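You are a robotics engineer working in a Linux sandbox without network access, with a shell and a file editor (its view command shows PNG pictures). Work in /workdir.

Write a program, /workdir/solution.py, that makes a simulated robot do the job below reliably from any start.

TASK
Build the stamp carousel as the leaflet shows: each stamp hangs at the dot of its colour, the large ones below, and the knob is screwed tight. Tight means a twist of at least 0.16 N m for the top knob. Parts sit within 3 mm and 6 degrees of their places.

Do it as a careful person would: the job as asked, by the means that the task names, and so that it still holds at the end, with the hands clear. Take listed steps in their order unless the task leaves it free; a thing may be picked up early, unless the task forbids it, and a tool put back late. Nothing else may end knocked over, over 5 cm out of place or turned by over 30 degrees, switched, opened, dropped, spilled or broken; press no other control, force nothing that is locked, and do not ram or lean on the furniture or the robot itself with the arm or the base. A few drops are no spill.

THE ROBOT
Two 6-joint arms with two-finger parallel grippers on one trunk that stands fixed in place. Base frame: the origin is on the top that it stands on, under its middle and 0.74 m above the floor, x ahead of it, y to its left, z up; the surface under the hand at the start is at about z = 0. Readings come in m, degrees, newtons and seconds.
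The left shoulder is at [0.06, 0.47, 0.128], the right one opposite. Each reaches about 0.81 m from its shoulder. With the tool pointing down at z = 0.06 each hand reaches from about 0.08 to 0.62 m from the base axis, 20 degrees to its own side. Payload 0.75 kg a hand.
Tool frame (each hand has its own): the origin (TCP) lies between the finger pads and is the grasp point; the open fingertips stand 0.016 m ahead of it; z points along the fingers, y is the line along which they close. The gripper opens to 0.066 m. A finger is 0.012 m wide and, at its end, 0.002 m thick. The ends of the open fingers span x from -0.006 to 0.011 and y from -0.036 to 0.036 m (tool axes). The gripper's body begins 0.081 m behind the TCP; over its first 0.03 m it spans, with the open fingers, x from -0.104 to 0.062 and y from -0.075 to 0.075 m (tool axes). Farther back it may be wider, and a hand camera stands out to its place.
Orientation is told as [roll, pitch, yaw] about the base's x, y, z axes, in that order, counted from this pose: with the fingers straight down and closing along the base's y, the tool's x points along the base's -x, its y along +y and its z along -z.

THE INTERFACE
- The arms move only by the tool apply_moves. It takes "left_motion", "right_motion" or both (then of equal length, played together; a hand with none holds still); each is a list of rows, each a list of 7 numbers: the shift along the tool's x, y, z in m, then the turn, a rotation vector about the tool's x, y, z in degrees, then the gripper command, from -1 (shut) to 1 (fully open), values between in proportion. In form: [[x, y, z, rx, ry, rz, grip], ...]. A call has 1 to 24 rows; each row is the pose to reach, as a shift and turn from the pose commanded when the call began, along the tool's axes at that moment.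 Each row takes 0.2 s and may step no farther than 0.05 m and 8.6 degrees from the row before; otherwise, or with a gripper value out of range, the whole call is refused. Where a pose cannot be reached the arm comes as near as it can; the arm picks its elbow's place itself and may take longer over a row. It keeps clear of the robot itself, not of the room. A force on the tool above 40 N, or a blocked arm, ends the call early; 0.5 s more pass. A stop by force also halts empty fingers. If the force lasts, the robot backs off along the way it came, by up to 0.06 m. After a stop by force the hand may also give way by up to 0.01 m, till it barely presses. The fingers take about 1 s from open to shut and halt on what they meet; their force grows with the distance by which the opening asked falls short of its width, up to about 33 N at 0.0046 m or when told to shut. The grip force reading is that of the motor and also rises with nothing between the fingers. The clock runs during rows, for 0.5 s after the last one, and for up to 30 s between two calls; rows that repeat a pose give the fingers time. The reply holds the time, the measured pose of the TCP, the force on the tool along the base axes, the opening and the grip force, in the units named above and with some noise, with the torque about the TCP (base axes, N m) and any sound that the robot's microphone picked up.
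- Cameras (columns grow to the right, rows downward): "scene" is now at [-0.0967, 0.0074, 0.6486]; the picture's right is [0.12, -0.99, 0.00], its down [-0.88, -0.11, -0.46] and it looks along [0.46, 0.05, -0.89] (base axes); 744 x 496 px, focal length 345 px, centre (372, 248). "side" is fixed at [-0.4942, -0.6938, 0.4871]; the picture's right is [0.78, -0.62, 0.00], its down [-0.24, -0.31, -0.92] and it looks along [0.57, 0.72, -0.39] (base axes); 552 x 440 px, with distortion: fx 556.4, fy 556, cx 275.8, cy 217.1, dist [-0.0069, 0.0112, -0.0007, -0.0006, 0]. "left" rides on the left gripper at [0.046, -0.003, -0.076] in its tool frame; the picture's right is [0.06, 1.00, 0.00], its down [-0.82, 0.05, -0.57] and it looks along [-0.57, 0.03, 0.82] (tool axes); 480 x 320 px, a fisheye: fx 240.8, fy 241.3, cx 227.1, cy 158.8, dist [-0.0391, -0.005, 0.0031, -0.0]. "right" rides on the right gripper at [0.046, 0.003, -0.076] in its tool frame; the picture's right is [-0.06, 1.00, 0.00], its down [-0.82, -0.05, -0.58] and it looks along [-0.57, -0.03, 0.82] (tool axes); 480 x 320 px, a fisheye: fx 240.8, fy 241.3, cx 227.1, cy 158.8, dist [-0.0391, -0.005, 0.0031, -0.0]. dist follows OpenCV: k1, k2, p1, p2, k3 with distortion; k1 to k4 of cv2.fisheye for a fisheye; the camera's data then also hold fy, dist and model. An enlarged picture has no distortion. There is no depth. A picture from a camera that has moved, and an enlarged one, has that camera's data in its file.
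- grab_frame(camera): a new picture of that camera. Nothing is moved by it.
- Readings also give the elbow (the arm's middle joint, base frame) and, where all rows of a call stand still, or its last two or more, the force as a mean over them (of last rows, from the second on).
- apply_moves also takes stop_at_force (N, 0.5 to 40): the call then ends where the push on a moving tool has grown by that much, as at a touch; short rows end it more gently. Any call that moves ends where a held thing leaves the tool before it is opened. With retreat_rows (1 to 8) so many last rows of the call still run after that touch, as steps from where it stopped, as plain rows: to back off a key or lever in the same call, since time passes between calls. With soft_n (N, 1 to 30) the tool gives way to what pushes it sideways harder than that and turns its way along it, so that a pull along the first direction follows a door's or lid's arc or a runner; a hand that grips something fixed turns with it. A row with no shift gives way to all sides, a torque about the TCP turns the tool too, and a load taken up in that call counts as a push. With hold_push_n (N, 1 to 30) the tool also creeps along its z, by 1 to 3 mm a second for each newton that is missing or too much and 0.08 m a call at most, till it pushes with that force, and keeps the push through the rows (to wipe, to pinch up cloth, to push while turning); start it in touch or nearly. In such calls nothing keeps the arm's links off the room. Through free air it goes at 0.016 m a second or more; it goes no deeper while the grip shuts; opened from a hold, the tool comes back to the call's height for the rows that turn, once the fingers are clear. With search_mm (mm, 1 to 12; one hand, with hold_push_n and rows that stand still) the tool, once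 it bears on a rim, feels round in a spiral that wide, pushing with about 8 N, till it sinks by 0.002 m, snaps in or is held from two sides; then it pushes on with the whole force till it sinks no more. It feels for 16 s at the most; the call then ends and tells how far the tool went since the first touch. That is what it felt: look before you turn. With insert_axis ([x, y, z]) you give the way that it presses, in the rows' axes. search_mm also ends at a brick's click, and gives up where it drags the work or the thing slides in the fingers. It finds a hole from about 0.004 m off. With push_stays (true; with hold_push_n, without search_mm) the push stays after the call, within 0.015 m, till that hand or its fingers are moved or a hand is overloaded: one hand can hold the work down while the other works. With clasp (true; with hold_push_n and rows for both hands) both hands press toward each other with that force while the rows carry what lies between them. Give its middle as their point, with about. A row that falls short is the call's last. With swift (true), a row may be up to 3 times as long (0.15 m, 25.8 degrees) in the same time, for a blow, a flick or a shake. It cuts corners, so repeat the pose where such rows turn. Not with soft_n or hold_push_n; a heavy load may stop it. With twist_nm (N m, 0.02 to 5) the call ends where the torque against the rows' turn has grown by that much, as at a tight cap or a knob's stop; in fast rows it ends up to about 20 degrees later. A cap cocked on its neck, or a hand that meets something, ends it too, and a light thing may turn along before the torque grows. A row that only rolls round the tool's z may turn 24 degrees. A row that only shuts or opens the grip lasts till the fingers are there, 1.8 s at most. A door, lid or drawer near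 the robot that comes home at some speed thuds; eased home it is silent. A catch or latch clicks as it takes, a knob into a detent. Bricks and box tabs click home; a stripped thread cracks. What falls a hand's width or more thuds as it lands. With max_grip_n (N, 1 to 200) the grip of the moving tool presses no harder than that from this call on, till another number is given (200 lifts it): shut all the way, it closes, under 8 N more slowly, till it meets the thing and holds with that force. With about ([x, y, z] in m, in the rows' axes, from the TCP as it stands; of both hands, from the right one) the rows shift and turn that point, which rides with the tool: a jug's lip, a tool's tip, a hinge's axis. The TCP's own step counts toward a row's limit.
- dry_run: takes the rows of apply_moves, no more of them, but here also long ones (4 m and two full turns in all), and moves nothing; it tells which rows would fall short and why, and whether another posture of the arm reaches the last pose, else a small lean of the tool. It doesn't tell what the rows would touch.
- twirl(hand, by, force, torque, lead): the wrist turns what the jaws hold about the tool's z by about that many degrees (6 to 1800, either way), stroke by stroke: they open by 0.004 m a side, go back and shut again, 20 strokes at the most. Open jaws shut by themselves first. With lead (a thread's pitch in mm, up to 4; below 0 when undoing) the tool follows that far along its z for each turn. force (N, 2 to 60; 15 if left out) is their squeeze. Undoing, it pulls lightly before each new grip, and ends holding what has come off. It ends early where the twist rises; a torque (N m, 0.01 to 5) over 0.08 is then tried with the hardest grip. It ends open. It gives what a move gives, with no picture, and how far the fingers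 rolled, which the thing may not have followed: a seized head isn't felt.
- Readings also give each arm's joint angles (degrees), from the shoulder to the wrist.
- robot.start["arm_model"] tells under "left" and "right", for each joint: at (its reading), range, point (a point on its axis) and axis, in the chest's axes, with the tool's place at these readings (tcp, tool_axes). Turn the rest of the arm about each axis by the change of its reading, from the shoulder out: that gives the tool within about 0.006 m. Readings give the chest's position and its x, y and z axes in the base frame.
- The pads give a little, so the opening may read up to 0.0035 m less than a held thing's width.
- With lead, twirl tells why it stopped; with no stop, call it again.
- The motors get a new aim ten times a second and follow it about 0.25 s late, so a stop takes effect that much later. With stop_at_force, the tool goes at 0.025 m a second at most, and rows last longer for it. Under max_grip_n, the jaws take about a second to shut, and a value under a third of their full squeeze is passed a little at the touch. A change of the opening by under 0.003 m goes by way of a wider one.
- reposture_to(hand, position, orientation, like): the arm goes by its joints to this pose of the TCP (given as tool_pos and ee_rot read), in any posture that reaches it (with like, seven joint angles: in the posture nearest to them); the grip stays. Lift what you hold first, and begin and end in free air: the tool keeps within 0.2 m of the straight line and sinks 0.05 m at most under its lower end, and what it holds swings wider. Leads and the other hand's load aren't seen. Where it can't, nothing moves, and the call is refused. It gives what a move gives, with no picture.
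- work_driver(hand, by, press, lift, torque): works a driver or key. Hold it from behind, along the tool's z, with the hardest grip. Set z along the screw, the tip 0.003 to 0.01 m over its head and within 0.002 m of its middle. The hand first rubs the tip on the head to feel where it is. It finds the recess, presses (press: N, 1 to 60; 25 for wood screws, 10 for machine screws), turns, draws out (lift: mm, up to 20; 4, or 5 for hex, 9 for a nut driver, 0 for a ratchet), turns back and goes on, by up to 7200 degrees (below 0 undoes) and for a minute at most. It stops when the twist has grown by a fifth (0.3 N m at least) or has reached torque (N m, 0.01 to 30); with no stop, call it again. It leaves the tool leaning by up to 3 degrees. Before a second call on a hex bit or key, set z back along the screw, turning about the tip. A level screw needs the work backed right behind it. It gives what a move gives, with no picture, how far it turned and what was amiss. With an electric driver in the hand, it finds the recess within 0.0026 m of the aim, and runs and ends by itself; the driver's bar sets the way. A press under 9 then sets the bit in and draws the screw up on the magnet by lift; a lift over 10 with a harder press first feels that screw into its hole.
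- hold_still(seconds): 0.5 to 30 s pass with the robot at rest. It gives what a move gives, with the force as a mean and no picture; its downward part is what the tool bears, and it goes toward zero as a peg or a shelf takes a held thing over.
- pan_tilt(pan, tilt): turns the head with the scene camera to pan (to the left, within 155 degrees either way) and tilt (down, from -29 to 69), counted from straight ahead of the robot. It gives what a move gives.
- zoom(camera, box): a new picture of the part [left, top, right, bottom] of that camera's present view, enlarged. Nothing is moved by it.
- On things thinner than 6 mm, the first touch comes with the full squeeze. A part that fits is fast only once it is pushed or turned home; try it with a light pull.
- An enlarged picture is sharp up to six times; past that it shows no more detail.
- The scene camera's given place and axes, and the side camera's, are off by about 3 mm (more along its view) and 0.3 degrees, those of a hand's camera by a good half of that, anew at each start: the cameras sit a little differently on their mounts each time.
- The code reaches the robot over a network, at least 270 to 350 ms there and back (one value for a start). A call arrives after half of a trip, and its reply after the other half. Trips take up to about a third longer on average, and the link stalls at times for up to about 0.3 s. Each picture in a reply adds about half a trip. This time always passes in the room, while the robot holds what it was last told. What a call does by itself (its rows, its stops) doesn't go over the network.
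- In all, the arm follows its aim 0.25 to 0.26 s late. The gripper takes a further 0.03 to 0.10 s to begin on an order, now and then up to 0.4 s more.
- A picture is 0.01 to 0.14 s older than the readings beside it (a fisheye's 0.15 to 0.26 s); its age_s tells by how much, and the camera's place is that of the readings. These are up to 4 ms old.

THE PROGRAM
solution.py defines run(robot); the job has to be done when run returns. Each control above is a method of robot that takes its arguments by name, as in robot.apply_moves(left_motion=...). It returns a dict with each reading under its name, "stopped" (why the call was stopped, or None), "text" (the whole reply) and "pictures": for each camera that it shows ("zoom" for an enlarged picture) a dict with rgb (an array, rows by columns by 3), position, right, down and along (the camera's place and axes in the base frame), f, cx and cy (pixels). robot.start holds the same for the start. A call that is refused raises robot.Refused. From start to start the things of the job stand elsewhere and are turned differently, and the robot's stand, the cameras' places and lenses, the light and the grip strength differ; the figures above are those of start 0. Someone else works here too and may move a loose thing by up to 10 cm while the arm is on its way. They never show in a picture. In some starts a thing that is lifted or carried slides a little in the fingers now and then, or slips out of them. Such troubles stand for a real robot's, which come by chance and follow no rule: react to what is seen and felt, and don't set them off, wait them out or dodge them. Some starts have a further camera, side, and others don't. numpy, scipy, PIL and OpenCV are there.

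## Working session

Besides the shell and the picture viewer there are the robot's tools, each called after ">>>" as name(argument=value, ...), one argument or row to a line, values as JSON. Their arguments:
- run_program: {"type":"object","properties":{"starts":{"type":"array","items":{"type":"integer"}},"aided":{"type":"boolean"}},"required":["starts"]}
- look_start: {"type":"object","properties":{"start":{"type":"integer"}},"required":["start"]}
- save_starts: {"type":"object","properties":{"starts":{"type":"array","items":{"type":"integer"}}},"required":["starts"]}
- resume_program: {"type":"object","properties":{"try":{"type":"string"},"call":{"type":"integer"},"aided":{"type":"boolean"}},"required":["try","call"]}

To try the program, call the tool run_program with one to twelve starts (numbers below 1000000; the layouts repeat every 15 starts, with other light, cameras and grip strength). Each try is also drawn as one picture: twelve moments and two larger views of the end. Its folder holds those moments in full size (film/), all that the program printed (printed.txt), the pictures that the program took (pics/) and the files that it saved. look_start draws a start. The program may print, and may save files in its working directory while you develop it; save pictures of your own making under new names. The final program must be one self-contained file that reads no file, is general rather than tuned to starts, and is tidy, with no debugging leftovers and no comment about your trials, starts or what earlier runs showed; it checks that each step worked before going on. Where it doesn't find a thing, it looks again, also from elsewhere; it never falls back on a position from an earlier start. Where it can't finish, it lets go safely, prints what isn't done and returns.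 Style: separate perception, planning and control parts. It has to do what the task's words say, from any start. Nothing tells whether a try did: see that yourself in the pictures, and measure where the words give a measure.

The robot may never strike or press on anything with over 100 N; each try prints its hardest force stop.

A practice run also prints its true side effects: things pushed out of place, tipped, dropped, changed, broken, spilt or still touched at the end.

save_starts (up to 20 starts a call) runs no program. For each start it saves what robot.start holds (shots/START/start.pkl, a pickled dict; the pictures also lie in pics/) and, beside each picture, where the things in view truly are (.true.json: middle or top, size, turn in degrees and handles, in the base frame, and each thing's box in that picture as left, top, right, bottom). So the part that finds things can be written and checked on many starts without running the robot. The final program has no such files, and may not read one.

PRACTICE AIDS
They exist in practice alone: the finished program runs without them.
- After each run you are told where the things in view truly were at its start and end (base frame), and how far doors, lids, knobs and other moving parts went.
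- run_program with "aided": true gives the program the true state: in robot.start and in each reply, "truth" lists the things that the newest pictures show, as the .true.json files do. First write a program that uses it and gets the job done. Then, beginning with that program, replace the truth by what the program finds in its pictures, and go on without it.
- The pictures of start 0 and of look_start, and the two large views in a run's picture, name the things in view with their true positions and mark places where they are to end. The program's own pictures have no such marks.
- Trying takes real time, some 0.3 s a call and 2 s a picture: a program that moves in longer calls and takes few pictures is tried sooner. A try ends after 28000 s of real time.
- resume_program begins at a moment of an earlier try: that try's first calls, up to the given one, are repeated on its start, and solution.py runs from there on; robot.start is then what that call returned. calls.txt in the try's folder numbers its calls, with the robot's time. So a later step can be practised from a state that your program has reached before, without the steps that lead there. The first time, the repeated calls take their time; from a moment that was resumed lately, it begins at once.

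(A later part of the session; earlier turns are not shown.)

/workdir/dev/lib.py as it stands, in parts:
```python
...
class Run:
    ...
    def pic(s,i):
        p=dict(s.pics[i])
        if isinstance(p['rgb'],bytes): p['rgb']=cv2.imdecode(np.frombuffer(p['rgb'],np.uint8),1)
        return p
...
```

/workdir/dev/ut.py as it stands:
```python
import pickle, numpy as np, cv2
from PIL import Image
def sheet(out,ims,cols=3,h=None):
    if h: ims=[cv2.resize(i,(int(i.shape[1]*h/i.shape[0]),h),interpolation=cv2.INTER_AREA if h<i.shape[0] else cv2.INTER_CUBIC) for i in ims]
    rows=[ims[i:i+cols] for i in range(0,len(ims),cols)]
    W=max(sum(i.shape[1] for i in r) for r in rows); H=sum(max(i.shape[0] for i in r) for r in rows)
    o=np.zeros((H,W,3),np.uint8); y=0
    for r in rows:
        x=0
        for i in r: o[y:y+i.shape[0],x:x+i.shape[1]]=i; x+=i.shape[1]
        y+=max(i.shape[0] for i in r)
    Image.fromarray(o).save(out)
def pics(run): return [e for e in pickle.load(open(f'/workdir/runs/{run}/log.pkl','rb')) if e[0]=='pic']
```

```bash
cd /workdir && cat src/50_survey.py
```

```text
# =============================================================================
# Perception: finding parts on the table
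# =============================================================================


def likely_places(view, shape, stance, middle, reach, count):
    """The poses, shifted from stance to within reach of middle, that lie best on the edges."""
    pitch, cell = max(2 * MM, shape.size / 25 if shape.size < 0.2 else 4 * MM), 40
    cells = int(np.ceil(2 * reach / (pitch * cell)))
    ticks = (np.arange(cells * cell) - (cells * cell - 1) / 2) * pitch
    grid = flat(middle) + np.dstack([*np.meshgrid(ticks, ticks), np.zeros((len(ticks),) * 2)])
    blur = max(1.0, 0.6 * pitch * view.focal[0] / norm(middle - view.pose.p))
    field = cv2.GaussianBlur(view.ridges, (0, 0), blur) * blur * 2.5
    field[[0, -1]] = field[:, [0, -1]] = 0
    score = np.zeros(grid.shape[:2], np.float32)
    for row, column in itertools.product(range(0, len(ticks), cell), repeat=2):
        window = np.s_[row:row + cell, column:column + cell]
        centre = grid[window].mean((0, 1))
        outline = Outline(view, [(shape, stance + centre)])
        if len(outline) < 30:
            continue
        chosen = np.linspace(0, len(outline) - 1, 60).astype(int)
        pixels = view.project(outline.points[chosen, None] + (grid[window] - centre).reshape(-1, 3))
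        nx, ny = outline.normals[chosen].T
        match = np.einsum("nmk,kn->nm", sample(field, pixels), [nx * nx - ny * ny, 2 * nx * ny])
        score[window] = np.clip(match, 0, 0.8).mean(0).reshape(cell, cell)
    peaks = score >= cv2.dilate(score, np.ones((9, 9)))
    return [(score[peaks][k], stance + grid[peaks][k]) for k in np.argsort(-score[peaks])[:count]]


class Part(Frame):
    """A thing of the job. It is lost, loose on the table, held by a hand, or fitted."""

    def __init__(self, table, kind, colour=None):
        super().__init__(table, Pose(), np.zeros((6, 6)))
        self.kind, self.shape, self.colour = kind, kind.shape, colour or kind.colours[0]
        self.name = f"{colour} {kind.name}" if colour else kind.name
        self.lost = True

    @property
    def held(self):
        return not self.lost and isinstance(self.parent, Tool)

    @property
    def fitted(self):
        return not self.lost and isinstance(self.parent, Part)

    @property
    def middle(self):
        return self.pose(self.shape.middle)

    @property
    def skin(self):
        return self.pose(self.shape.skin)

    @property
    def handle(self):
        """The point by which it is gripped."""
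        return self.pose(UP * self.kind.grip_height * MM)

    def sway(self, shift, angle):
        """Covariance of a shift, and a turn about the handle."""
        carry = carry_twist(self.handle, self.pose.p)
        return carry @ spread(shift, angle) @ carry.T


class Wheel(Part):
    """A wheel with the stamps that belong on it; dots tells each slot's colour."""

    def __init__(self, table, kind, stamp_kind):
        super().__init__(table, kind)
        self.stamps = [Part(table, stamp_kind, colour) for colour in stamp_kind.colours]
        self.dots = list(stamp_kind.colours)
        self.plate = self.shape.pieces["plate"]

    def slot(self, stamp):
        """The direction of a stamp's slot in the wheel's frame."""
        return heading(2 * np.pi * self.dots.index(stamp.colour) / len(self.dots))

    def seat(self, stamp):
        """Where a stamp hangs, in the wheel's frame."""
        return self.slot(stamp) * self.plate.seat + UP * (self.plate.thick - HEAD_BOTTOM)

    def dot_gaps(self, view, outline):
        """For each dot in sight, how unlike each of the wheel's colours it is."""
        gaps = np.zeros((len(self.dots), len(self.dots)))
        for k in range(len(self.dots)):
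            rim = self.shape.pieces[f"dot{k}"].points
            if (outline.names == f"dot{k}").sum() >= 0.9 * len(rim):
                seen = view.paint(self.pose(rim.mean(0)), 2.5 * MM)
                gaps[k] = [colour_gap(seen, name) for name in self.dots]
        return gaps

    def read_dots(self, view, outline):
        self.dots = [self.dots[k] for k in linear_sum_assignment(self.dot_gaps(view, outline))[1]]

    def recount_dots(self, view, outline):
        """Makes up for whole slots by which the wheel has spun unseen; whether it had."""
        gaps = self.dot_gaps(view, outline)
        costs = np.array([np.trace(np.roll(gaps, -k, axis=1)) for k in range(len(gaps))])
        spun = int(np.argmin(costs)) if costs.min() < costs[0] - 0.25 else 0
        self.dots = self.dots[spun:] + self.dots[:spun]
        return spun > 0


class World:
    """Everything that is known about the robot's hands, its cameras and the parts."""

    TILE = 0.16
    TILES = [np.array([x, y, 0.03]) for x in (0.11, 0.36) for y in (0, -0.24, 0.24, -0.48, 0.48)]

    def __init__(self, robot):
        self.belief = Belief()
        self.table = table = Anchor(self.belief, Pose())
        self.tools = {hand: Tool(self.belief, robot.start, hand) for hand in ("left", "right")}
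        self.cameras = {hand: Camera(robot, hand, tool, spread(2, 0.2))
                        for hand, tool in self.tools.items()}
        head = Anchor(self.belief, View(robot.start["pictures"]["scene"]).pose)
        self.overhead = Camera(robot, "scene", head, spread([3, 3, 6], 0.35))
        self.foot, self.leaflet, self.short_sleeve, self.long_sleeve, self.knob = (
            Part(table, kind) for kind in (FOOT, LEAFLET, SHORT_SLEEVE, LONG_SLEEVE, KNOB))
        self.large_wheel = Wheel(table, LARGE_WHEEL, LARGE_STAMP)
        self.small_wheel = Wheel(table, SMALL_WHEEL, SMALL_STAMP)
        self.parts = [frame for frame in self.belief.frames if isinstance(frame, Part)]

    def solids(self, without=()):
        """(shape, pose) of the mast, the hands and the parts whose place is known."""
        hands = [(hand_shape(tool.width), tool.pose) for tool in self.tools.values()
                 if tool not in without]
        return MAST + hands + [(part.shape, part.pose) for part in self.parts
                               if not part.lost and part not in without]

    def lose(self, part):
        part.place(self.table, part.pose, np.zeros((6, 6)))
        part.lost = True

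    # -- following parts that are roughly where they are expected

    def screens(self, view, middle, size, without=()):
        """The solids that may hide some of a ball in a view."""
        tool = view.camera.parent
        solids = self.solids([tool, *without])
        if isinstance(tool, Tool):
            solids.append((Fingers(tool.width), tool.pose))
        ray = middle - view.pose.p
        return [(shape, pose) for shape, pose in solids
                for other in [pose(shape.middle) - view.pose.p]
                if norm(other) - shape.size < norm(ray) + size
                and norm(unit(other) - unit(ray)) < size / norm(ray) + shape.size / norm(other)]

    def relate(self, view, frames, origin, size):
        """How frames move against the camera with the state's errors, and the doubt of that."""
        slopes = np.mean([f.slopes(origin) for f in frames], axis=0) - view.camera.slopes(origin)
        ray = origin - view.pose.p
        doubt = slopes @ self.belief.cov @ slopes.T + spread(0.2, 0.4 * MM / size / DEG)
        doubt[:3, :3] += np.outer(ray, ray) * (0.3 * MM / size) ** 2
        return slopes, doubt

    def accept(self, view, frames, fit, size):
        """Takes a fit into the belief."""
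        slopes, before = self.relate(view, frames, fit.guess.p, size)
        after = np.linalg.inv(np.linalg.inv(before) + fit.info)
        step = after @ np.linalg.solve(fit.cov, fit.step)
        self.belief.correct(slopes, step, before, after)
        view.pose = view.camera.pose

    def sight(self, view, *parts, slack=None, least=0.55):
        """Fits parts to a view as one group; the fit, or None if they don't show there.

        slack is a further doubt about a single part, tried if it shows poorly where it should be.
        """
        guess = Pose(np.mean([part.pose.p for part in parts], axis=0))
        middle = np.mean([part.middle for part in parts], axis=0)
        size = max(norm(part.middle - middle) + part.shape.size for part in parts)
        things = [(part.shape, part.pose + -guess.p) for part in parts]
        screens = self.screens(view, middle, size, parts)
        doubt = self.relate(view, parts, guess.p, size)[1]
        fit = fit_pose(view, things, guess, doubt, screens)
        strained = fit.step @ np.linalg.solve(doubt, fit.step) > 20
        if slack is not None and (fit.share < 0.75 or strained):
            other = fit_pose(view, things, guess, doubt + slack, screens, tries=5)
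            if other.share >= max(least, fit.share + (-0.02 if strained else 0.08)):
                parts[0].loosen(slack)
                fit = other
        if fit.share < least or fit.support < 25:
            return None
        self.accept(view, parts, fit, size)
        return fit

    def sight_fingers(self, hand):
        """Finds how a hand's camera sits from the fingers in its picture."""
        tool = self.tools[hand]
        fingers = Fingers(tool.width)
        view = self.cameras[hand].view(tool.pose(fingers.edges(None)[0]), 3 * MM)
        fit = fit_pose(view, [(fingers, Pose())], tool.pose,
                       self.relate(view, [tool], tool.pose.p, 1.0)[1])
        if fit.share > 0.6:
            self.accept(view, [tool], fit, 1.0)
        return fit.share > 0.6

    # -- finding parts that may be anywhere

    def search(self, parts, undisturbed=False):
        """Looks over the table for lost parts, tile by tile; whether all have been found."""
        last_seen = np.mean([part.pose.p for part in parts], axis=0)
        for tile in sorted(self.TILES, key=lambda tile: norm(tile - last_seen)):
            if any(part.lost for part in parts):
                self.spot(self.overhead.view(tile, self.TILE + 0.01), parts, tile, self.TILE,
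                          undisturbed)
        return not any(part.lost for part in parts)

    def spot(self, view, parts, middle, reach, undisturbed=False):
        """Finds those lost parts that stand or lie within reach of middle in a view.

        Undisturbed parts of the kit stand on their boards; others may be on the bare table.
        """
        for toppled in (False,) if undisturbed else (False, True):
            finds = []
            for kind in dict.fromkeys(part.kind for part in parts if part.lost):
                level, give = ((0, 0.3) if not kind.leans else (BOARD_TOP, 0.5) if undisturbed
                               else (BOARD_TOP / 2, 5))
                stances = [s + UP * level for s in (kind.toppled if toppled else kind.stances)]
                cov = spread([100, 100, give], [0.4 * give, 0.4 * give, 10 * (len(stances) > 1)])
                finds += [(self.merit(view, part, fit), part, fit, cov)
                          for fit in self.fits(view, kind, stances, middle, reach)
                          for part in parts if part.kind is kind]
            for merit, part, fit, cov in sorted(finds, key=lambda find: -find[0]):
                if merit > 0.58 and part.lost and self.vacant(fit.pose(part.shape.skin)):
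                    self.enter(view, part, fit, cov)

    def fits(self, view, kind, stances, middle, reach):
        """Fits of a kind of part at its likeliest places in a view."""
        count = len(kind.colours) + 3
        places = [place for stance in stances
                  for place in likely_places(view, kind.shape, stance, middle, reach, count)]
        places = (pose for score, pose in sorted(places, key=lambda place: -place[0])
                  if score > 0.27 and self.vacant(pose(kind.shape.skin)))
        angle = min(2.5 * MM / kind.shape.size / DEG, 5)
        cov = spread([1.5, 1.5, 2], [angle / 3, angle / 3, angle])
        return [fit_pose(view, [(kind.shape, Pose())], pose, cov,
                         self.screens(view, pose(kind.shape.middle), kind.shape.size), tries=1)
                for pose in itertools.islice(places, count)]

    def vacant(self, skin):
        """Whether a part with this surface would keep out of all that is known."""
        return gaps(skin, self.solids()).min() > -3.5 * MM

    @staticmethod
    def merit(view, part, fit):
        """How well a fit suits a part, by its edges and its colour."""
        if fit.support < 0.35 * len(part.shape.edges(fit.pose.inv()(view.pose.p))[0]):
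            return 0
        if part.colour is None:
            return fit.share
        height = part.shape.middle[2] if "tube" in part.shape.pieces else part.kind.grip_height * MM
        seen = view.paint(fit.pose(UP * height), 0.35 * part.kind.grip_width * MM)
        if min(part.kind.colours, key=lambda name: colour_gap(seen, name)) != part.colour:
            return 0
        return fit.share - colour_gap(seen, part.colour)

    def enter(self, view, part, fit, cov):
        """Takes a part as found."""
        part.place(self.table, fit.guess, cov)
        part.lost = False
        self.accept(view, [part], fit, part.shape.size)
        if isinstance(part, Wheel):
            part.read_dots(view, fit.outline)
```

```bash
cd /workdir && cat src/60_planning.py src/70_arm.py
```

```text
# =============================================================================
# Planning: grasps, routes and the order of the stamps
# =============================================================================

PAD = np.array([2.4, 0, 10.5]) * MM
HOVER = UP * 0.03
UNFIT = 10.0


def opening_for(part):
    return (part.kind.grip_width + 15) * MM


def carrying(grasp, place, towards):
    """The tool's pose that has a part, held at grasp, at a place, with the hand facing towards."""
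    stood = grasp.inv()
    spin = towards - bearing(np.cross(stood.R[:, 1], UP))
    return Pose(place.p, turn(swing(UP, place.axis)) @ turn(UP * spin)) @ stood


def joint_steps(chain, a, b, pitch, angle):
    """Even steps from joint angles a to b, that one included."""
    count = int(max(norm(chain.pose(a).p - chain.pose(b).p) / pitch, abs(b - a).max() / angle)) + 1
    return [a + (b - a) * (k + 1) / count for k in range(count)]


class Planner:
    """Weighs poses and ways of one hand among the things as they now stand.

    A cost near 0 is comfortable; from UNFIT on, something would be hit or is out of reach.
    """

    ROOM_BEHIND = {"left": 0.165, "right": 0.27}
    BASE = Shape(plinth=Lathe([(104, 0), (104, 85)]), shoulder=Lathe([(35, 85), (35, 160)]))

    def __init__(self, world, hand, width=None, load=None, grasp=None, ignoring=(), margin=0.012):
        self.tool, self.margin = world.tools[hand], margin
        self.chain, self.room = self.tool.chain, self.ROOM_BEHIND[hand]
        self.solids = world.solids([self.tool, load, *ignoring])
        self.hand = hand_shape(width or self.tool.width).skin
        self.skin = self.hand
        if load is not None:
            self.grasp = grasp or load.local
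            self.skin = np.vstack([self.hand, self.grasp(load.shape.skin)])

    def facing(self, point):
        return bearing(point - self.chain.shoulder)

    def strain(self, q):
        """The cost of nearing joint limits, a straight wrist or elbow, or what is behind the arm."""
        slack = np.r_[np.minimum(q - self.chain.limits[:, 0], self.chain.limits[:, 1] - q),
                      q[4] - 10 * DEG, q[2] - self.chain.crook - 14 * DEG] / (5 * DEG)
        behind = self.chain.upper * np.sin(-q[1]) * abs(np.sin(q[0]))
        return (np.maximum(1 - np.r_[slack, (self.room - behind) / 0.02 + 0.5], 0) ** 2).sum()

    def costs(self, path):
        """The cost of each of some joint angles."""
        points = np.vstack([self.tool.pose_at(q)(self.skin) for q in path])
        gap = np.minimum(gaps(points, self.solids), 3 * points[:, 2] + 0.6 * self.margin)
        gap = gap.reshape(len(path), -1).min(1)
        read = np.vstack([self.chain.pose(q)(self.hand) for q in path]) - flat(self.chain.shoulder)
        own = self.BASE.gap(read).reshape(len(path), -1).min(1)
        return UNFIT * (np.maximum(1 - gap / self.margin, 0) ** 2
                        + np.maximum(0.7 - own / 0.014, 0) ** 2 + [self.strain(q) for q in path])

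    def cost(self, *poses):
        """The cost of taking some poses, with a small liking for an unrolled wrist."""
        path = [self.tool.joints(pose) for pose in poses]
        return self.costs(path).max() + 0.5 * path[0][3] ** 2 + 0.3 * path[0][5] ** 2

    def best_facing(self, *places):
        """The cost and the bearing with which the hand best has its load at some places."""
        bearings = self.facing(places[0].p) + np.arange(-120, 121, 15) * DEG
        return min((self.cost(*(carrying(self.grasp, place, towards) for place in places)), towards)
                   for towards in bearings)

    def route(self, goal):
        """Joint angles at the corners of the cheapest way to a pose, over what stands between."""
        def lifted(pose):
            out = unit(flat(pose.p - self.chain.shoulder))
            shifts = [UP * rise + out * away for rise in (0.025, 0.05, 0.08, 0.12, 0.18)
                      for away in (0, 0.04, -0.05)]
            return [self.tool.joints(pose + shift) for shift in [0 * UP, *shifts]]

        def length(a, b):
            return norm(self.chain.pose(a).p - self.chain.pose(b).p)

        def leg(a, b):
            costs = self.costs(joint_steps(self.chain, a, b, 0.011, 6 * DEG))
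            return length(a, b) + 0.1 * costs.sum()

        ups, downs = lifted(self.tool.pose), lifted(goal)
        start, end = ups[0], downs[0]
        ups = [(leg(start, q), q) for q in ups]
        downs = [(leg(end, q), q) for q in downs]
        best, least = None, np.inf
        for (first, a), (last, b) in sorted(itertools.product(ups, downs),
                                            key=lambda pair: pair[0][0] + pair[1][0]):
            if first + last + length(a, b) < least:
                cost = first + last + leg(a, b)
                if cost < least:
                    best, least = [a, b, end], cost
        return best


def grasps(part, facing):
    """(dislike, tool's pose) for ways to take a part between level jaws."""
    axis = part.pose.axis
    if part.pose.tilt < 40 * DEG:
        lean_to = turn(swing(UP, axis))
        turns = [(0.15 * rank, lean_to @ leaning(facing + yaw * DEG, lean * DEG))
                 for rank, lean in enumerate(part.kind.leans) for yaw in range(-135, 136, 15)]
    else:
        turns = [(0.01 * (45 - lean), leaning(bearing(-side * axis), side * lean * DEG))
                 for side in (1, -1) for lean in (42, 34, 26)]
    return [(dislike, Pose(part.handle - R @ PAD, R)) for dislike, R in turns]


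def plan_grasps(world, hand, part):
    """The fit grasps of a part for a hand as (cost, tool's pose), the best first."""
    planner = Planner(world, hand, opening_for(part), ignoring=[part], margin=0.008)
    found = [(dislike + planner.cost(pose, pose + HOVER), pose)
             for dislike, pose in grasps(part, planner.facing(part.handle))]
    return sorted((grasp for grasp in found if grasp[0] < UNFIT), key=lambda grasp: grasp[0])


class Hanging:
    """Plans how a hand brings stamps to a wheel, turning it from one slot to the next."""

    ARC = 55 * DEG
    RAISED = 9 * MM

    def __init__(self, world, hand, wheel):
        self.world, self.wheel = world, wheel
        self.station = bearing(world.tools[hand].chain.shoulder - wheel.pose.p)
        base = wheel.stamps[0].shape.pieces["base"].r.max()
        self.outside = wheel.plate.radius + base + 8 * MM

    def angle(self, stamp):
        """How far a stamp's slot is turned from the side that faces the arm."""
        return wrap(bearing(self.wheel.pose.R @ self.wheel.slot(stamp)) - self.station)

    def place(self, angle, radius, raised=RAISED):
        """A stamp's pose at an angle and radius, raised above the height at which it hangs."""
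        level = Pose(self.wheel.pose.p, turn(swing(UP, self.wheel.pose.axis)))
        return level @ Pose(radius * heading(self.station + angle)
                            + UP * (self.wheel.plate.thick - HEAD_BOTTOM + raised))

    def entry_costs(self, stamp):
        """The cost of bringing a stamp up to its slot, as a function of that slot's angle."""
        solids = self.world.solids([stamp, self.wheel, *self.world.tools.values(),
                                    *(other for other in self.wheel.stamps if other.fitted)])
        angles = np.linspace(-self.ARC, self.ARC, 23)
        least = [gaps(np.vstack([self.place(angle, radius)(stamp.shape.skin)
                                 for radius in (self.outside, self.wheel.plate.radius)]),
                      solids).min() for angle in angles]
        costs = UNFIT * np.maximum(1 - (np.array(least) - 0.003) / 0.009, 0) ** 2 + angles ** 2
        return lambda angle: np.interp(wrap(angle), angles, costs, *[UNFIT + abs(wrap(angle))] * 2)

    def next_stamp(self, stamps):
        """The cost of the stamp whose slot stands best, and that stamp."""
        return min(((self.entry_costs(stamp)(self.angle(stamp)), stamp) for stamp in stamps),
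                   key=lambda choice: choice[0])

    def release_angle(self, stamp, later):
        """The angle to which to turn a stamp's slot so that one of the later ones stands well."""
        now = self.angle(stamp)
        slots = [(self.entry_costs(other), self.angle(other) - now) for other in later]
        return min(np.linspace(-self.ARC, self.ARC, 45), key=lambda angle: angle ** 2 + min(
            (cost(apart + angle) for cost, apart in slots), default=9 * (angle - now) ** 2))


# =============================================================================
# Control: one arm with its gripper and camera
# =============================================================================

OPEN_WIDTH = 0.066


class Setback(Exception):
    """A step did not work as planned."""


class Arm:
    """Moves a hand to true poses, making up for sag and friction in the joints."""

    SAG = np.array([0, -0.165, -0.19, -0.5, -0.6, 0]) * DEG
    FRICTION = np.array([0.26, 0.14, 0.04, 0.05, 0.1, 0.12]) * DEG
    FRICTION_PER_LOAD = np.array([0, 0.078, 0.12, 0, 0, 0]) * DEG

    def __init__(self, robot, world, hand):
        self.robot, self.world, self.hand = robot, world, hand
        self.tool, self.camera = world.tools[hand], world.cameras[hand]
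        self.chain = self.tool.chain
        self.command = self.tool.reading
        self.in_step = False
        self.opening = OPEN_WIDTH
        self.trim = np.zeros(6)

    @property
    def pose(self):
        return self.tool.pose

    @property
    def load(self):
        return next((part for part in self.world.parts if part.parent is self.tool), None)

    def take(self, reply):
        """Notes a reply's readings; after a stop, the commanded pose is only roughly known."""
        self.tool.read(reply)
        if reply["stopped"]:
            self.lose_step()
        return reply

    def lose_step(self):
        self.command, self.in_step = self.chain.pose(self.upheld(self.tool.q)), False

    def upheld(self, q, drive=0):
        """The angles to command so that joints that move in the sense of drive come to rest at q."""
        load = self.chain.loads(q)
        return q + self.SAG * load + drive * (self.FRICTION + self.FRICTION_PER_LOAD * abs(load))

    def resync(self):
        """Makes the commanded pose known again; only in free air."""
        if not self.in_step:
            pose = self.chain.pose(self.upheld(self.tool.q))
            angles = Rotation.from_matrix(pose.R @ TOOL_DOWN).as_euler("xyz", degrees=True)
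            self.tool.read(self.robot.reposture_to(hand=self.hand, position=pose.p.tolist(),
                                                   orientation=angles.tolist()))
            self.command, self.in_step = pose, True

    def send(self, commands, **options):
        """Plays poses as the motors read them, one row each."""
        for first in range(0, len(commands), 24):
            batch = commands[first:first + 24]
            steps = [self.command.inv() @ pose for pose in batch]
            grip = float(np.clip(2 * self.opening / OPEN_WIDTH - 1, -1, 1))
            rows = [[*s.p.tolist(), *(rotvec(s.R) / DEG).tolist(), grip] for s in steps]
            reply = self.robot.apply_moves(**{f"{self.hand}_motion": rows}, **options)
            self.command = batch[-1]
            if self.take(reply)["stopped"]:
                raise Setback(f"the {self.hand} hand was stopped: {reply['stopped']}")

    def follow(self, path, **options):
        """Goes through motor angles, one row each."""
        commands, last, drive = [self.command], self.tool.q, np.zeros(6)
        for q in path:
            drive = np.clip(drive + (q - last) / (0.04 * DEG), -1, 1)
            aim = self.chain.pose(self.upheld(q, drive) + self.trim)
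            commands += commands[-1].towards(aim, 0.045, 8.4 * DEG)
            last = q
        self.send(commands[1:], **options)

    def travel(self, goal, margin=0.015):
        """Goes to a pose by a way that keeps the hand and its load clear."""
        load = self.load
        width = self.tool.width if load else max(self.tool.width, self.opening)
        corners = Planner(self.world, self.hand, width, load, margin=margin).route(goal)
        self.follow([q for a, b in itertools.pairwise([self.tool.q, *corners])
                     if abs(b - a).max() > 1e-6
                     for q in joint_steps(self.chain, a, b, 0.025, 7 * DEG)])

    def glide(self, *poses, pace=0.008, **options):
        """Goes along straight lines through poses, at most pace metres a row."""
        self.follow([self.tool.joints(pose) for a, b in itertools.pairwise([self.pose, *poses])
                     for pose in a.towards(b, pace, 5 * DEG)], **options)

    def settle(self, pose, point, sideways, upright, tries=3):
        """Nudges a point of the tool to within so many mm of its place; how far off it stays."""
        goal = pose(point)
        for _ in range(tries):
            now = self.pose
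            miss, askew = goal - now(point), now.step_to(pose)[3:]
            if (norm(miss[:2]) < sideways * MM and abs(miss[2]) < upright * MM
                    and norm(askew) < 1.2 * DEG):
                break
            askew *= max(0, 1 - 0.25 * DEG / max(norm(askew), 1e-9))
            q = self.tool.joints(now.turned(askew, now(point)) + miss)
            self.follow([q])
            self.trim = np.clip(0.8 * self.trim + 0.2 * (q - self.tool.q), -0.3 * DEG, 0.3 * DEG)
        return norm(goal - self.pose(point))

    def grip(self, opening, force=None):
        self.opening = opening
        self.send([self.command], **({"max_grip_n": force} if force else {}))

    def feels(self, part):
        """Whether the fingers stand about as far apart as a part is wide."""
        return abs(self.tool.width / MM + 1 - part.kind.grip_width) < 4
```

```bash
cd /workdir && cat src/80_job.py dev/hook.py
```

```text
# =============================================================================
# Control: the steps of the leaflet
# =============================================================================


class Job:
    def __init__(self, robot):
        self.robot, self.world = robot, World(robot)
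        self.arms = [Arm(robot, self.world, hand) for hand in ("left", "right")]

    def nearest_arm(self, part):
        return min(self.arms, key=lambda arm: norm(part.pose.p - arm.chain.shoulder))

    # -- getting ready

    def survey(self):
        world = self.world
        self.robot.pan_tilt(pan=0, tilt=68)
        world.overhead.view()
        world.search([part for part in world.parts if part is not world.leaflet], undisturbed=True)
        world.spot(world.overhead.view(np.array([0.34, 0, 0.1]), 0.2), [world.leaflet],
                   np.array([0.3, 0, 0]), 0.16, True)

    def orient(self, arm):
        """Lets a hand find its own true place from the parts before it."""
        world = self.world
        world.sight_fingers(arm.hand)
        parts = [part for part in world.parts if not part.lost and part.kind.leans
                 and self.nearest_arm(part) is arm]
        towards = bearing(np.mean([part.pose.p for part in parts], axis=0) - arm.chain.shoulder)
        arm.travel(Pose(flat(arm.chain.shoulder) + 0.235 * heading(towards) + UP * 0.135,
                        leaning(towards, -8 * DEG)), margin=0.035)
        arm.resync()
        view = arm.camera.view()
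        if not world.sight(view, *parts, least=0.45):
            raise Setback(f"the {arm.hand} hand does not see the parts")
        self.park(arm)

    def park(self, arm):
        """Takes a hand out of the other one's way and out of the head's view of the parts."""
        towards = -np.sign(arm.chain.shoulder[1]) * 25 * DEG
        goal = Pose(flat(arm.chain.shoulder) + 0.25 * heading(towards) + UP * 0.18,
                    leaning(towards, 0))
        if norm(goal.p - arm.pose.p) > 0.02:
            arm.travel(goal, margin=0.025)
        arm.resync()

    # -- taking parts

    def take(self, arm, part):
        world = self.world
        pose = plan_grasps(world, arm.hand, part)[0][1]
        arm.opening = opening_for(part)
        arm.travel(pose + HOVER)
        if not world.sight(arm.camera.view(part.skin, 0.012), part,
                           slack=spread([4, 4, 0.1], [0.1, 0.1, 3 * isinstance(part, Wheel)])):
            raise Setback(f"the {part.name} is not where it was")
        self.close_on(arm, part, Pose(part.handle - pose.R @ PAD, pose.R))

    def close_on(self, arm, part, pose):
        arm.glide(pose + UP * 0.5 * MM)
        arm.settle(pose, PAD, 1.3, 1.3)
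        arm.grip(0, 25)
        if not arm.feels(part):
            raise Setback(f"the fingers missed the {part.name}")
        part.attach(arm.tool)
        part.local = part.local + [0, -arm.pose.inv()(part.handle)[1], 0]
        part.loosen(part.sway(0.7, 1))

    def check_load(self, arm, view):
        """Looks how the held part sits in the fingers."""
        part = arm.load
        part.loosen(part.sway(0.3, 0.5))
        if not arm.feels(part) or not self.world.sight(view, part, slack=part.sway(3, 6), least=0.5):
            raise Setback(f"the {part.name} does not show in the fingers")

    # -- sleeves and wheels

    def over_post(self, arm, part):
        """Brings a held part in line above the post; a function from its height to the tool's pose."""
        world, foot = self.world, self.world.foot
        tip = foot.pose(UP * POST_TOP)
        foot.loosen(spread([1, 1, 0], 0))
        world.sight(world.overhead.view(foot.skin, 0.005), foot, slack=spread([5, 5, 0], 0))
        towards = Planner(world, arm.hand, load=part, ignoring=[foot]).best_facing(
            Pose(tip + UP * 0.01))[1]

        def at(height):
            return carrying(part.local, Pose(foot.pose(UP * height)), towards)

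        arm.travel(at(POST_TOP + 0.022))
        arm.glide(at(POST_TOP + 0.007))
        for _ in range(2):
            view = arm.camera.view([tip + UP * 0.045, tip - UP * 0.02], 0.025)
            self.check_load(arm, view)
            world.sight(view, foot)
            world.sight(world.overhead.view(part.skin, 0.01), part)
            if arm.settle(at(POST_TOP + 0.006), part.local.p, 1.0, 2, 2) < 9:
                continue
        return at

    def thread(self, part):
        world, foot = self.world, self.world.foot
        arm = self.nearest_arm(part)
        self.park(self.arms[arm is self.arms[0]])
        self.take(arm, part)
        at = self.over_post(arm, part)
        arm.glide(at(POST_TOP - 0.007), pace=0.003)
        if part.pose.p[2] > POST_TOP - 0.003:
            raise Setback(f"the {part.name} missed the post")
        arm.grip(0, 6)
        lowest = (part.kind.seat + 3) * MM
        stalls = 0
        while part.pose.p[2] > lowest + 5 * MM:
            height = part.pose.p[2]
            arm.glide(at(max(lowest, height - (0.014 if height > 0.16 else 0.03))), pace=0.005)
            stalls = stalls + 1 if part.pose.p[2] > height - 2 * MM else 0
            if stalls > 2:
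                raise Setback(f"the {part.name} sticks on the post")
        arm.grip(opening_for(part))
        seat = Pose(UP * part.kind.seat * MM, turn(UP * (part.pose.yaw - foot.pose.yaw)))
        part.place(foot, seat, spread(0.2, [0.4, 0.4, 4 * isinstance(part, Wheel)]))
        back = -unit(flat(arm.pose.axis))
        arm.glide(arm.pose + 0.02 * back + UP * 0.01, arm.pose + 0.05 * back + UP * 0.035, pace=0.012)
        self.park(arm)
        if not world.sight(world.overhead.view(part.skin, 0.01), part, least=0.4):
            raise Setback(f"the {part.name} is not down on its seat")

    # -- stamps

    def check_wheel(self, view, wheel):
        wheel.loosen(spread(0.05, [0.3, 0.3, 1]))
        self.world.foot.loosen(spread([0.3, 0.3, 0], 0))
        fit = self.world.sight(view, wheel, slack=spread(0.1, [0.5, 0.5, 5]), least=0.45)
        if not fit:
            raise Setback(f"the {wheel.name} does not show")
        if wheel.recount_dots(view, fit.outline):
            raise Setback(f"the {wheel.name} has spun")

    def hang_next(self, wheel):
        world = self.world
        waiting = [stamp for stamp in wheel.stamps if not stamp.fitted]
        arm = self.nearest_arm(waiting[0])
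        self.park(self.arms[arm is self.arms[0]])
        plan = Hanging(world, arm.hand, wheel)
        stamp = plan.next_stamp(waiting)[1]
        waiting.remove(stamp)
        self.take(arm, stamp)
        seat, entry, release = wheel.plate.seat, plan.angle(stamp), plan.release_angle(stamp, waiting)
        towards = Planner(world, arm.hand, load=stamp, ignoring=[wheel, *wheel.stamps]).best_facing(
            plan.place(release, seat, 0), plan.place((entry + release) / 2, seat),
            plan.place(entry, seat), plan.place(entry, plan.outside))[1]

        def at(*where):
            return carrying(stamp.local, plan.place(*where), towards)

        def look():
            view = arm.camera.view([wheel.pose.p, *stamp.skin], 0.025)
            self.check_load(arm, view)
            self.check_wheel(view, wheel)

        arm.travel(at(entry, plan.outside))
        look()
        entry = plan.angle(stamp)
        arm.glide(at(entry, wheel.plate.radius + 7 * MM))
        arm.settle(at(entry, wheel.plate.radius + 7 * MM), stamp.local(UP * 0.024), 1.5, 2)
        arm.glide(*(at(angle, seat + 2.5 * MM) for angle in np.linspace(entry, release, 9)),
                  at(release, seat + 0.8 * MM, 6 * MM), pace=0.006)
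        wheel.local = wheel.local.moved(np.r_[0, 0, 0, UP * (release - entry)])
        look()
        release = plan.angle(stamp)
        arm.settle(at(release, seat + 0.5 * MM, 5 * MM), stamp.local(UP * HEAD_BOTTOM), 0.9, 2)
        arm.glide(at(release, seat + 0.5 * MM, 0), pace=0.003)
        arm.grip(opening_for(stamp))
        stamp.attach(wheel)
        stamp.loosen(stamp.sway(1, 1.5))
        arm.glide(arm.pose + UP * 0.028, pace=0.012)
        view = arm.camera.view([wheel.pose.p, *stamp.skin], 0.025)
        self.check_wheel(view, wheel)
        world.sight(view, stamp)
        view = world.overhead.view(wheel.skin, 0.005)
        self.check_wheel(view, wheel)
        world.sight(view, stamp)

    def run(self):
        world = self.world
        if world.foot.lost:
            self.survey()
            for arm in self.arms:
                self.orient(arm)
        for sleeve, wheel in ((world.short_sleeve, world.large_wheel),
                              (world.long_sleeve, world.small_wheel)):
            for part in (sleeve, wheel):
                if not part.fitted:
                    self.thread(part)
            while not all(stamp.fitted for stamp in wheel.stamps):
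                self.hang_next(wheel)


def run(robot):
    Job(robot).run()


# ---- development hooks
import pickle as _pk, os as _os, time as _time, traceback as _tb, io as _io, base64 as _b64, zlib as _zl
np.set_printoptions(suppress=True,linewidth=200,precision=2)
_S={'n':0,'call':0,'clock':0}
def _rec(*x):
    with open('rec.pkl','ab') as f: _pk.dump(_plain(x),f)
_NAMES={id(v.shape):k for k,v in list(globals().items()) if isinstance(v,Kind)}
_NAMES.update({id(s):'MAST%d'%k for k,(s,p) in enumerate(MAST)})
_hs=hand_shape
def hand_shape(w):
    s=_hs(w); s._w=w; return s
def _plain(x):
    if isinstance(x,Pose): return {'_':'Pose','p':x.p,'R':x.R}
    if isinstance(x,Shape): return {'_':'Shape','w':x._w} if hasattr(x,'_w') else {'_':'Shape','n':_NAMES.get(id(x))}
    if isinstance(x,Fingers): return {'_':'Fingers','w':x.sides[0][2,1]*2e-3}
    if isinstance(x,(list,tuple)): return type(x)(_plain(y) for y in x)
    if isinstance(x,dict): return {k:_plain(v) for k,v in x.items()}
    return x
def log(*a):
    with open('log.txt','a') as f: print('[%d %.0fs]'%(_S['call'],_S['clock']),*a,file=f)
def P(p): return '%s tilt %.1f yaw %.1f'%(np.round(p.p*1e3,1),p.tilt/DEG,p.yaw/DEG)
def TR(part):
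    T=[t for t in (_S['robot'].truth or []) if part.kind.name in t['name']]
    if not T: return ''
    t=min(T,key=lambda t:norm(t['centre']-part.middle)); d=(part.middle-t['centre'])*1e3
    return 'err %s true tilt %s'%(np.round(d,1),t['tilt']) if norm(d)<25 else 'no truth'
_vi=View.__init__
def _vinit(self,picture,camera=None):
    _vi(self,picture,camera); self._id=picture.get('_id')
View.__init__=_vinit
_fit=fit_pose
def fit_pose(view,things,guess,cov,screens=(),*a,**k):
    t=_time.process_time(); f=_fit(view,things,guess,cov,screens,*a,**k); _S['n']+=1
    _rec('fit',_S['n'],getattr(view,'_id',None),view.pose,list(things),guess,cov,list(screens),f.pose,f.share,a,k)
    s=f.step
    if k.get('tries')!=1: log('      fit',_S['n'],view.camera.name,_NAMES.get(id(things[0][0]),'?'),len(things),'share %.2f n %d'%(f.share,f.support),np.round(s[:3]*1e3,1),np.round(s[3:]/DEG,1),'chi %.0f'%(s@np.linalg.solve(cov,s)),'%.1fs'%(_time.process_time()-t))
    f._n=_S['n']; return f
class _Robot:
    def __init__(s,r):
        s._r=r; s.start=r.start; s.Refused=r.Refused; s.truth=r.start.get('truth'); _S['robot']=s
        for k,p in r.start.get('pictures',{}).items(): p['_id']='s'+k
        _rec('start',dict(r.start))
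    def __getattr__(s,name):
        def f(**kw):
            try: r=getattr(s._r,name)(**kw)
            except s.Refused as e: log('REFUSED',name,e); raise
            _S['call']+=1; _S['clock']=r.get('clock',_S['clock']); s.last=r
            if r.get('truth'): s.truth=r['truth']
            for p in r.get('pictures',{}).values():
                p['_id']=_S['call']; q=dict(p); q['rgb']=cv2.imencode('.jpg',np.asarray(p['rgb']),[1,96,cv2.IMWRITE_JPEG_SAMPLING_FACTOR,cv2.IMWRITE_JPEG_SAMPLING_FACTOR_444])[1].tobytes(); _rec('pic',_S['call'],kw,q)
            _rec('call',_S['call'],name,kw,{k:v for k,v in r.items() if k!='pictures'})
            odd=[l for l in r['text'].split('\n') if not l.startswith(('clock','left_','right_','chest','head pan','stops so far','hardest','every row')) and 'joints allow' not in l and 'of its own' not in l and l.strip()]
            if odd and name not in('grab_frame','zoom'): log('  >>',name,' | '.join(odd)[:600])
            return r
        return f
_send=Arm.send
def _send2(self,commands,**o):
    q0=self.tool.q
    try: _send(self,commands,**o)
    finally:
        F=_S['robot'].last.get(self.hand+'_wrist_force')
        _rec('move',_S['call'],self.hand,q0,self.chain.joints(commands[-1]),self.tool.q,self.in_step and not o,self.chain.loads(self.tool.q),self.pose,F,self.tool.width)
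Arm.send=_send2
def _wrap(cls,name,after=None,before=None):
    if not hasattr(cls,name): return
    g=getattr(cls,name)
    def f(self,*a,**k):
        if before: before(self,*a,**k)
        c=_S['call']; t=_time.process_time(); r=g(self,*a,**k); _S['dc']=_S['call']-c; _S['dt']=_time.process_time()-t
        if after: after(r,self,*a,**k)
        return r
    setattr(cls,name,f)
def _st(A): return 'F %s w %.1f'%(_S['robot'].last.get(A.hand+'_wrist_force'),A.tool.width*1e3)+(' load %s %s'%(P(A.load.pose),TR(A.load)) if A.load else '')
_wrap(Arm,'settle',lambda r,A,pose,point,*a,**k: _S['dc'] and log('    settle',_S['dc'],np.round((A.pose(point)-pose(point))*1e3,1),'trim',A.trim/DEG))
_wrap(Arm,'glide',lambda r,A,*p,**k: log('    glide miss',np.round((A.pose.p-p[-1].p)*1e3,1),_st(A)))
_wrap(Arm,'travel',lambda r,A,p,**k: log('    travel',A.hand,np.round(p.p*1e3),'miss',np.round((A.pose.p-p.p)*1e3,1),'q',np.round(A.tool.q/DEG),_st(A)))
_wrap(Arm,'grip',lambda r,A,*a,**k: log('    grip',a,_S['robot'].last.get(A.hand+'_grasp_force'),_st(A)))
def _route(r,p,goal):
    Q=[p.tool.q,*r]; log('    route',[np.round(p.tool.pose_at(q).p*1e3).tolist() for q in r[:2]],'worst',[round(float(p.costs(joint_steps(p.chain,a,b,.011,6*DEG)).max()),1) for a,b in zip(Q,Q[1:])],'%.1fs'%_S['dt'])
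_wrap(Planner,'route',_route)
_wrap(World,'enter',lambda r,W,v,part,fit,cov: log('  found',part.name,'fit',fit._n,'%.2f'%W.merit(v,part,fit),P(part.pose),TR(part)))
def _sighted(r,W,v,*parts,**k):
    p=parts[0]
    if len(parts)>1: log('    offsets',v.camera.name,getattr(v.camera.parent,'offsets',np.zeros(1))/DEG)
    elif not r: log('    UNSEEN',p.name,v.camera.name)
    elif isinstance(p.parent,Wheel):
        d=p.local(UP*HEAD_BOTTOM)-UP*HEAD_BOTTOM-p.parent.seat(p); s=p.parent.slot(p); log('    hung',p.name,v.camera.name,'rad/tan/z',np.round(np.array([d@s,d@np.cross(UP,s),d[2]])*1e3,1),'tilt %.1f'%(p.local.tilt/DEG),TR(p))
    elif p.held: log('    held',p.name,v.camera.name,np.round((p.local(UP*p.kind.grip_height*MM)-PAD)*1e3,1),np.round(p.local.axis[:2]/DEG,1),TR(p))
    else: log('    seen',p.name,v.camera.name,P(p.pose),TR(p))
_wrap(World,'sight',_sighted)
class _Pk(_pk.Pickler):
    def persistent_id(s,x):
        if isinstance(x,_Robot): return 'robot'
        if isinstance(x,type) and globals().get(x.__name__) is x and x.__module__==Pose.__module__: return x.__name__
        if isinstance(x,Kind): return _NAMES[id(x.shape)]
        if isinstance(x,Shape): return _NAMES[id(x)]+'.shape'
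        if isinstance(x,Plate): return ('LARGE' if x.slots==8 else 'SMALL')+'_WHEEL.shape.pieces["plate"]'
        if isinstance(x,np.ndarray) and x.ndim==3: return 'None'
class _Un(_pk.Unpickler):
    def persistent_load(s,x): return _S['robot'] if x=='robot' else eval(x)
def _snap(name):
    def f(job,*a,**k):
        b=_io.BytesIO(); _Pk(b).dump(job); _rec('state',_S['call'],_zl.compress(b.getvalue())); log('==',name,*[getattr(x,'name',getattr(x,'hand',x)) for x in a])
    return f
for _n in ('orient','thread','hang_next','take','screw','recover','set_down','tighten','finish','reseat'): _wrap(Job,_n,before=_snap(_n))
def run(robot):
    R=_Robot(robot)
    try:
        if '_STATE' in globals(): _S['call']=_CALL; job=_Un(_io.BytesIO(_zl.decompress(_b64.b64decode(_STATE)))).load()
        else: job=Job(R)
        globals().get('experiment',Job.run)(job); _snap('end')(job)
    except Exception: log(_tb.format_exc()); print(_tb.format_exc()[-300:])
    log('cpu',_time.process_time())
```

```bash
cd /workdir && cat dev/lib.py dev/show.py dev/t1.py dev/resume.py; ls runs/008_start0 runs/008_start0/pics | head -30
```

```text
import sys,glob,pickle
sys.path.insert(0,'/workdir/dev')
for _f in sorted(glob.glob('/workdir/src/*.py')): exec(compile(open(_f).read(),_f,'exec'))
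from ut import *
np.set_printoptions(suppress=True,linewidth=200,precision=2)
def draw(view,fits,s=1,gamma=0.7):
    im=(255*(view.rgb/255.)**gamma).astype(np.uint8)
    im=cv2.resize(im,None,fx=s,fy=s,interpolation=cv2.INTER_CUBIC)
    for f in fits if isinstance(fits,list) else [fits]:
        o=f.outline if isinstance(f,Fit) else f
        if o is None: continue
        h=f.hits if isinstance(f,Fit) else np.ones(len(o))
        for (u,v),k in zip((o.pixels+.5)*s-.5,h):
            cv2.circle(im,(int(round(u*16)),int(round(v*16))),10,(0,255,0) if k>.5 else (255,0,0),-1,cv2.LINE_AA,4)
    return im
def _un(x):
    if isinstance(x,dict):
        k=x.get('_')
        if k=='Pose': return Pose(x['p'],x['R'])
        if k=='Shape': return hand_shape(x['w']) if 'w' in x else MAST[int(x['n'][4:])][0] if x['n'].startswith('MAST') else globals().get(x['n']).shape
        if k=='Fingers': return Fingers(x['w'])
        if k=='obj':
            o=object.__new__(globals()[x['c']]); o.__dict__.update(_un(x['d'])); return o
        return {a:_un(b) for a,b in x.items()}
    if isinstance(x,(list,tuple)): return type(x)(_un(y) for y in x)
    return x
class Run:
    def __init__(s,name):
        s.dir=sorted(glob.glob(f'/workdir/runs/*{name}'))[-1]; s.pics={}; s.fits={}; s.calls={}; s.moves=[]; s.other=[]; s.kw={}
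        with open(s.dir+'/rec.pkl','rb') as f:
            while True:
                try: e=pickle.load(f)
                except Exception: break
                if e[0]=='start': s.start=e[1]; s.pics.update({'s'+k:p for k,p in e[1].get('pictures',{}).items()})
                elif e[0]=='pic': s.pics[e[1]]=e[3]; s.kw[e[1]]=e[2]
                elif e[0]=='fit': s.fits[e[1]]=e[2:]
                elif e[0]=='call': s.calls[e[1]]=e[2:]
                elif e[0]=='move': s.moves.append(_un(e[1:]))
                else: s.other.append(_un(e))
    def pic(s,i):
        p=dict(s.pics[i])
        if isinstance(p['rgb'],bytes): p['rgb']=cv2.imdecode(np.frombuffer(p['rgb'],np.uint8),1)
        return p
    def fit(s,n):
        i,vp,things,guess,cov,screens,pose,share,a,k=_un(s.fits[n])
        v=View(s.pic(i)); v.pose=vp
        return v,things,guess,cov,screens,pose
    def overlay(s,n,scale=1,refit=False):
        v,things,guess,cov,screens,pose=s.fit(n)
        if refit: pose=fit_pose(v,things,guess,cov,screens).pose
        o=Outline(v,[(a,pose@b,*c) for a,b,*c in things],screens)
        if len(o):
            off,sure=o.offsets(v,2); f=Fit(pose,cov,np.zeros(6),None,o,(abs(off)<1.3)*np.minimum(1,2*sure))
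        else: f=Fit(pose,cov)
        im=draw(v,f,scale)
        if v.size[0]==480: im=im[::-1,::-1].copy()
        cv2.putText(im,'%d @%s %.2f'%(n,s.fits[n][0],f.share),(3,16),0,.55,(0,255,255),2); return im
from lib import *
r=Run(sys.argv[1]); h=int(sys.argv[2]); cols=int(sys.argv[3]); I=[]
for a in sys.argv[4:]:
    if a[0]=='p':
        im=r.pic(int(a[1:]))['rgb']; im=(255*(im/255.)**.8).astype(np.uint8); im=im[::-1,::-1].copy() if im.shape[1]==480 else im; cv2.putText(im,a,(3,16),0,.55,(0,255,255),2); I.append(im)
    else: I.append(r.overlay(int(a.lstrip('r')),2 if h>520 else 1,a[0]=='r'))
sheet('/workdir/pics/a.png',I,cols,h)
from lib import *
import time
class Fake:
    def __init__(s,r): s.start=r.start; s.r=r
for st in map(int,sys.argv[1:]):
    r=Run('008_start%d'%st); W=World(Fake(r)); t=time.time(); I=[]; M=[]
    e=World.enter
    def enter(self,view,part,fit,cov): e(self,view,part,fit,cov); F.append(fit); M.append((round(self.merit(view,part,fit),2),part.name))
    World.enter=enter
    for pic,mid in ((4,(.11,0,.03)),(3,(.11,-.24,.03)),(5,(.11,.24,.03)),(6,(.33,0,.03))):
        v=View(r.pic(pic),W.overhead); W.overhead.parent.note(v.pose); v.pose=W.overhead.pose; F=[]
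        W.spot(v,W.parts,np.array(mid),.16,True); I.append(draw(v,F))
    World.enter=e
    E=[]
    for tr in r.start['truth']:
        d=[(p.pose.p-tr['centre'])[:2]*1e3 for p in W.parts if p.kind.name in tr['name']]; E.append(min(d,key=norm))
    print(st,'%.0fs'%(time.time()-t),'lost',[p.name for p in W.parts if p.lost],'err',np.mean(E,0),np.std(E,0),sorted(M)[:3],''.join(d[:2] for d in W.large_wheel.dots),''.join(d[:2] for d in W.small_wheel.dots),W.leaflet.pose.p)
sheet('/workdir/pics/a.png',I,2)
from lib import *
import base64
r=Run(sys.argv[1]); c=int(sys.argv[2]); s=[e for e in r.other if e[0]=='state' and e[1]==c][0]
open('/workdir/solution.py','a').write('\n_CALL=%d\n_STATE=%r\n'%(c,base64.b64encode(s[2])))
runs/008_start0:
calls.txt
film
film.png
pics
printed.txt
rec.pkl
solution.py

runs/008_start0/pics:
000_left.json
000_left.png
000_right.json
000_right.png
000_scene.json
000_scene.png
000_side.json
000_side.png
002_scene.json
002_scene.png
003_zoom.json
003_zoom.png
004_zoom.json
004_zoom.png
005_zoom.json
005_zoom.png
006_zoom.json
006_zoom.png
007_zoom.json
007_zoom.png
```

View /workdir/start0/pics/000_scene.png

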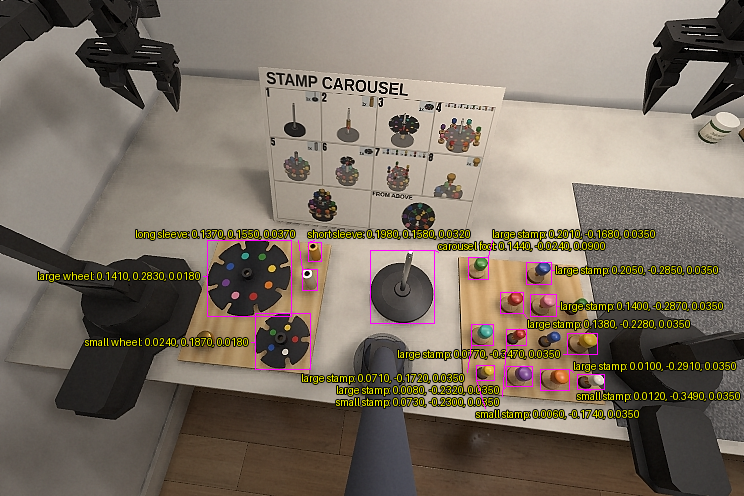

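```bash
cd /workdir && cat dev/ut.py && cat > dev/t2.py <<'E'
from lib import *
I=[]
for st in (0,2,3,4,5,7,8,9,10,12,13,14):
    r=Run('008_start%d'%st); I.append(r.pic(6)['rgb'])
sheet('/workdir/pics/a.png',I,3,380)
E
cd dev && python3 t2.py
```

```text
import pickle, numpy as np, cv2
from PIL import Image
def sheet(out,ims,cols=3,h=None):
    if h: ims=[cv2.resize(i,(int(i.shape[1]*h/i.shape[0]),h),interpolation=cv2.INTER_AREA if h<i.shape[0] else cv2.INTER_CUBIC) for i in ims]
    rows=[ims[i:i+cols] for i in range(0,len(ims),cols)]
    W=max(sum(i.shape[1] for i in r) for r in rows); H=sum(max(i.shape[0] for i in r) for r in rows)
    o=np.zeros((H,W,3),np.uint8); y=0
    for r in rows:
        x=0
        for i in r: o[y:y+i.shape[0],x:x+i.shape[1]]=i; x+=i.shape[1]
        y+=max(i.shape[0] for i in r)
    Image.fromarray(o).save(out)
def pics(run): return [e for e in pickle.load(open(f'/workdir/runs/{run}/log.pkl','rb')) if e[0]=='pic']
```

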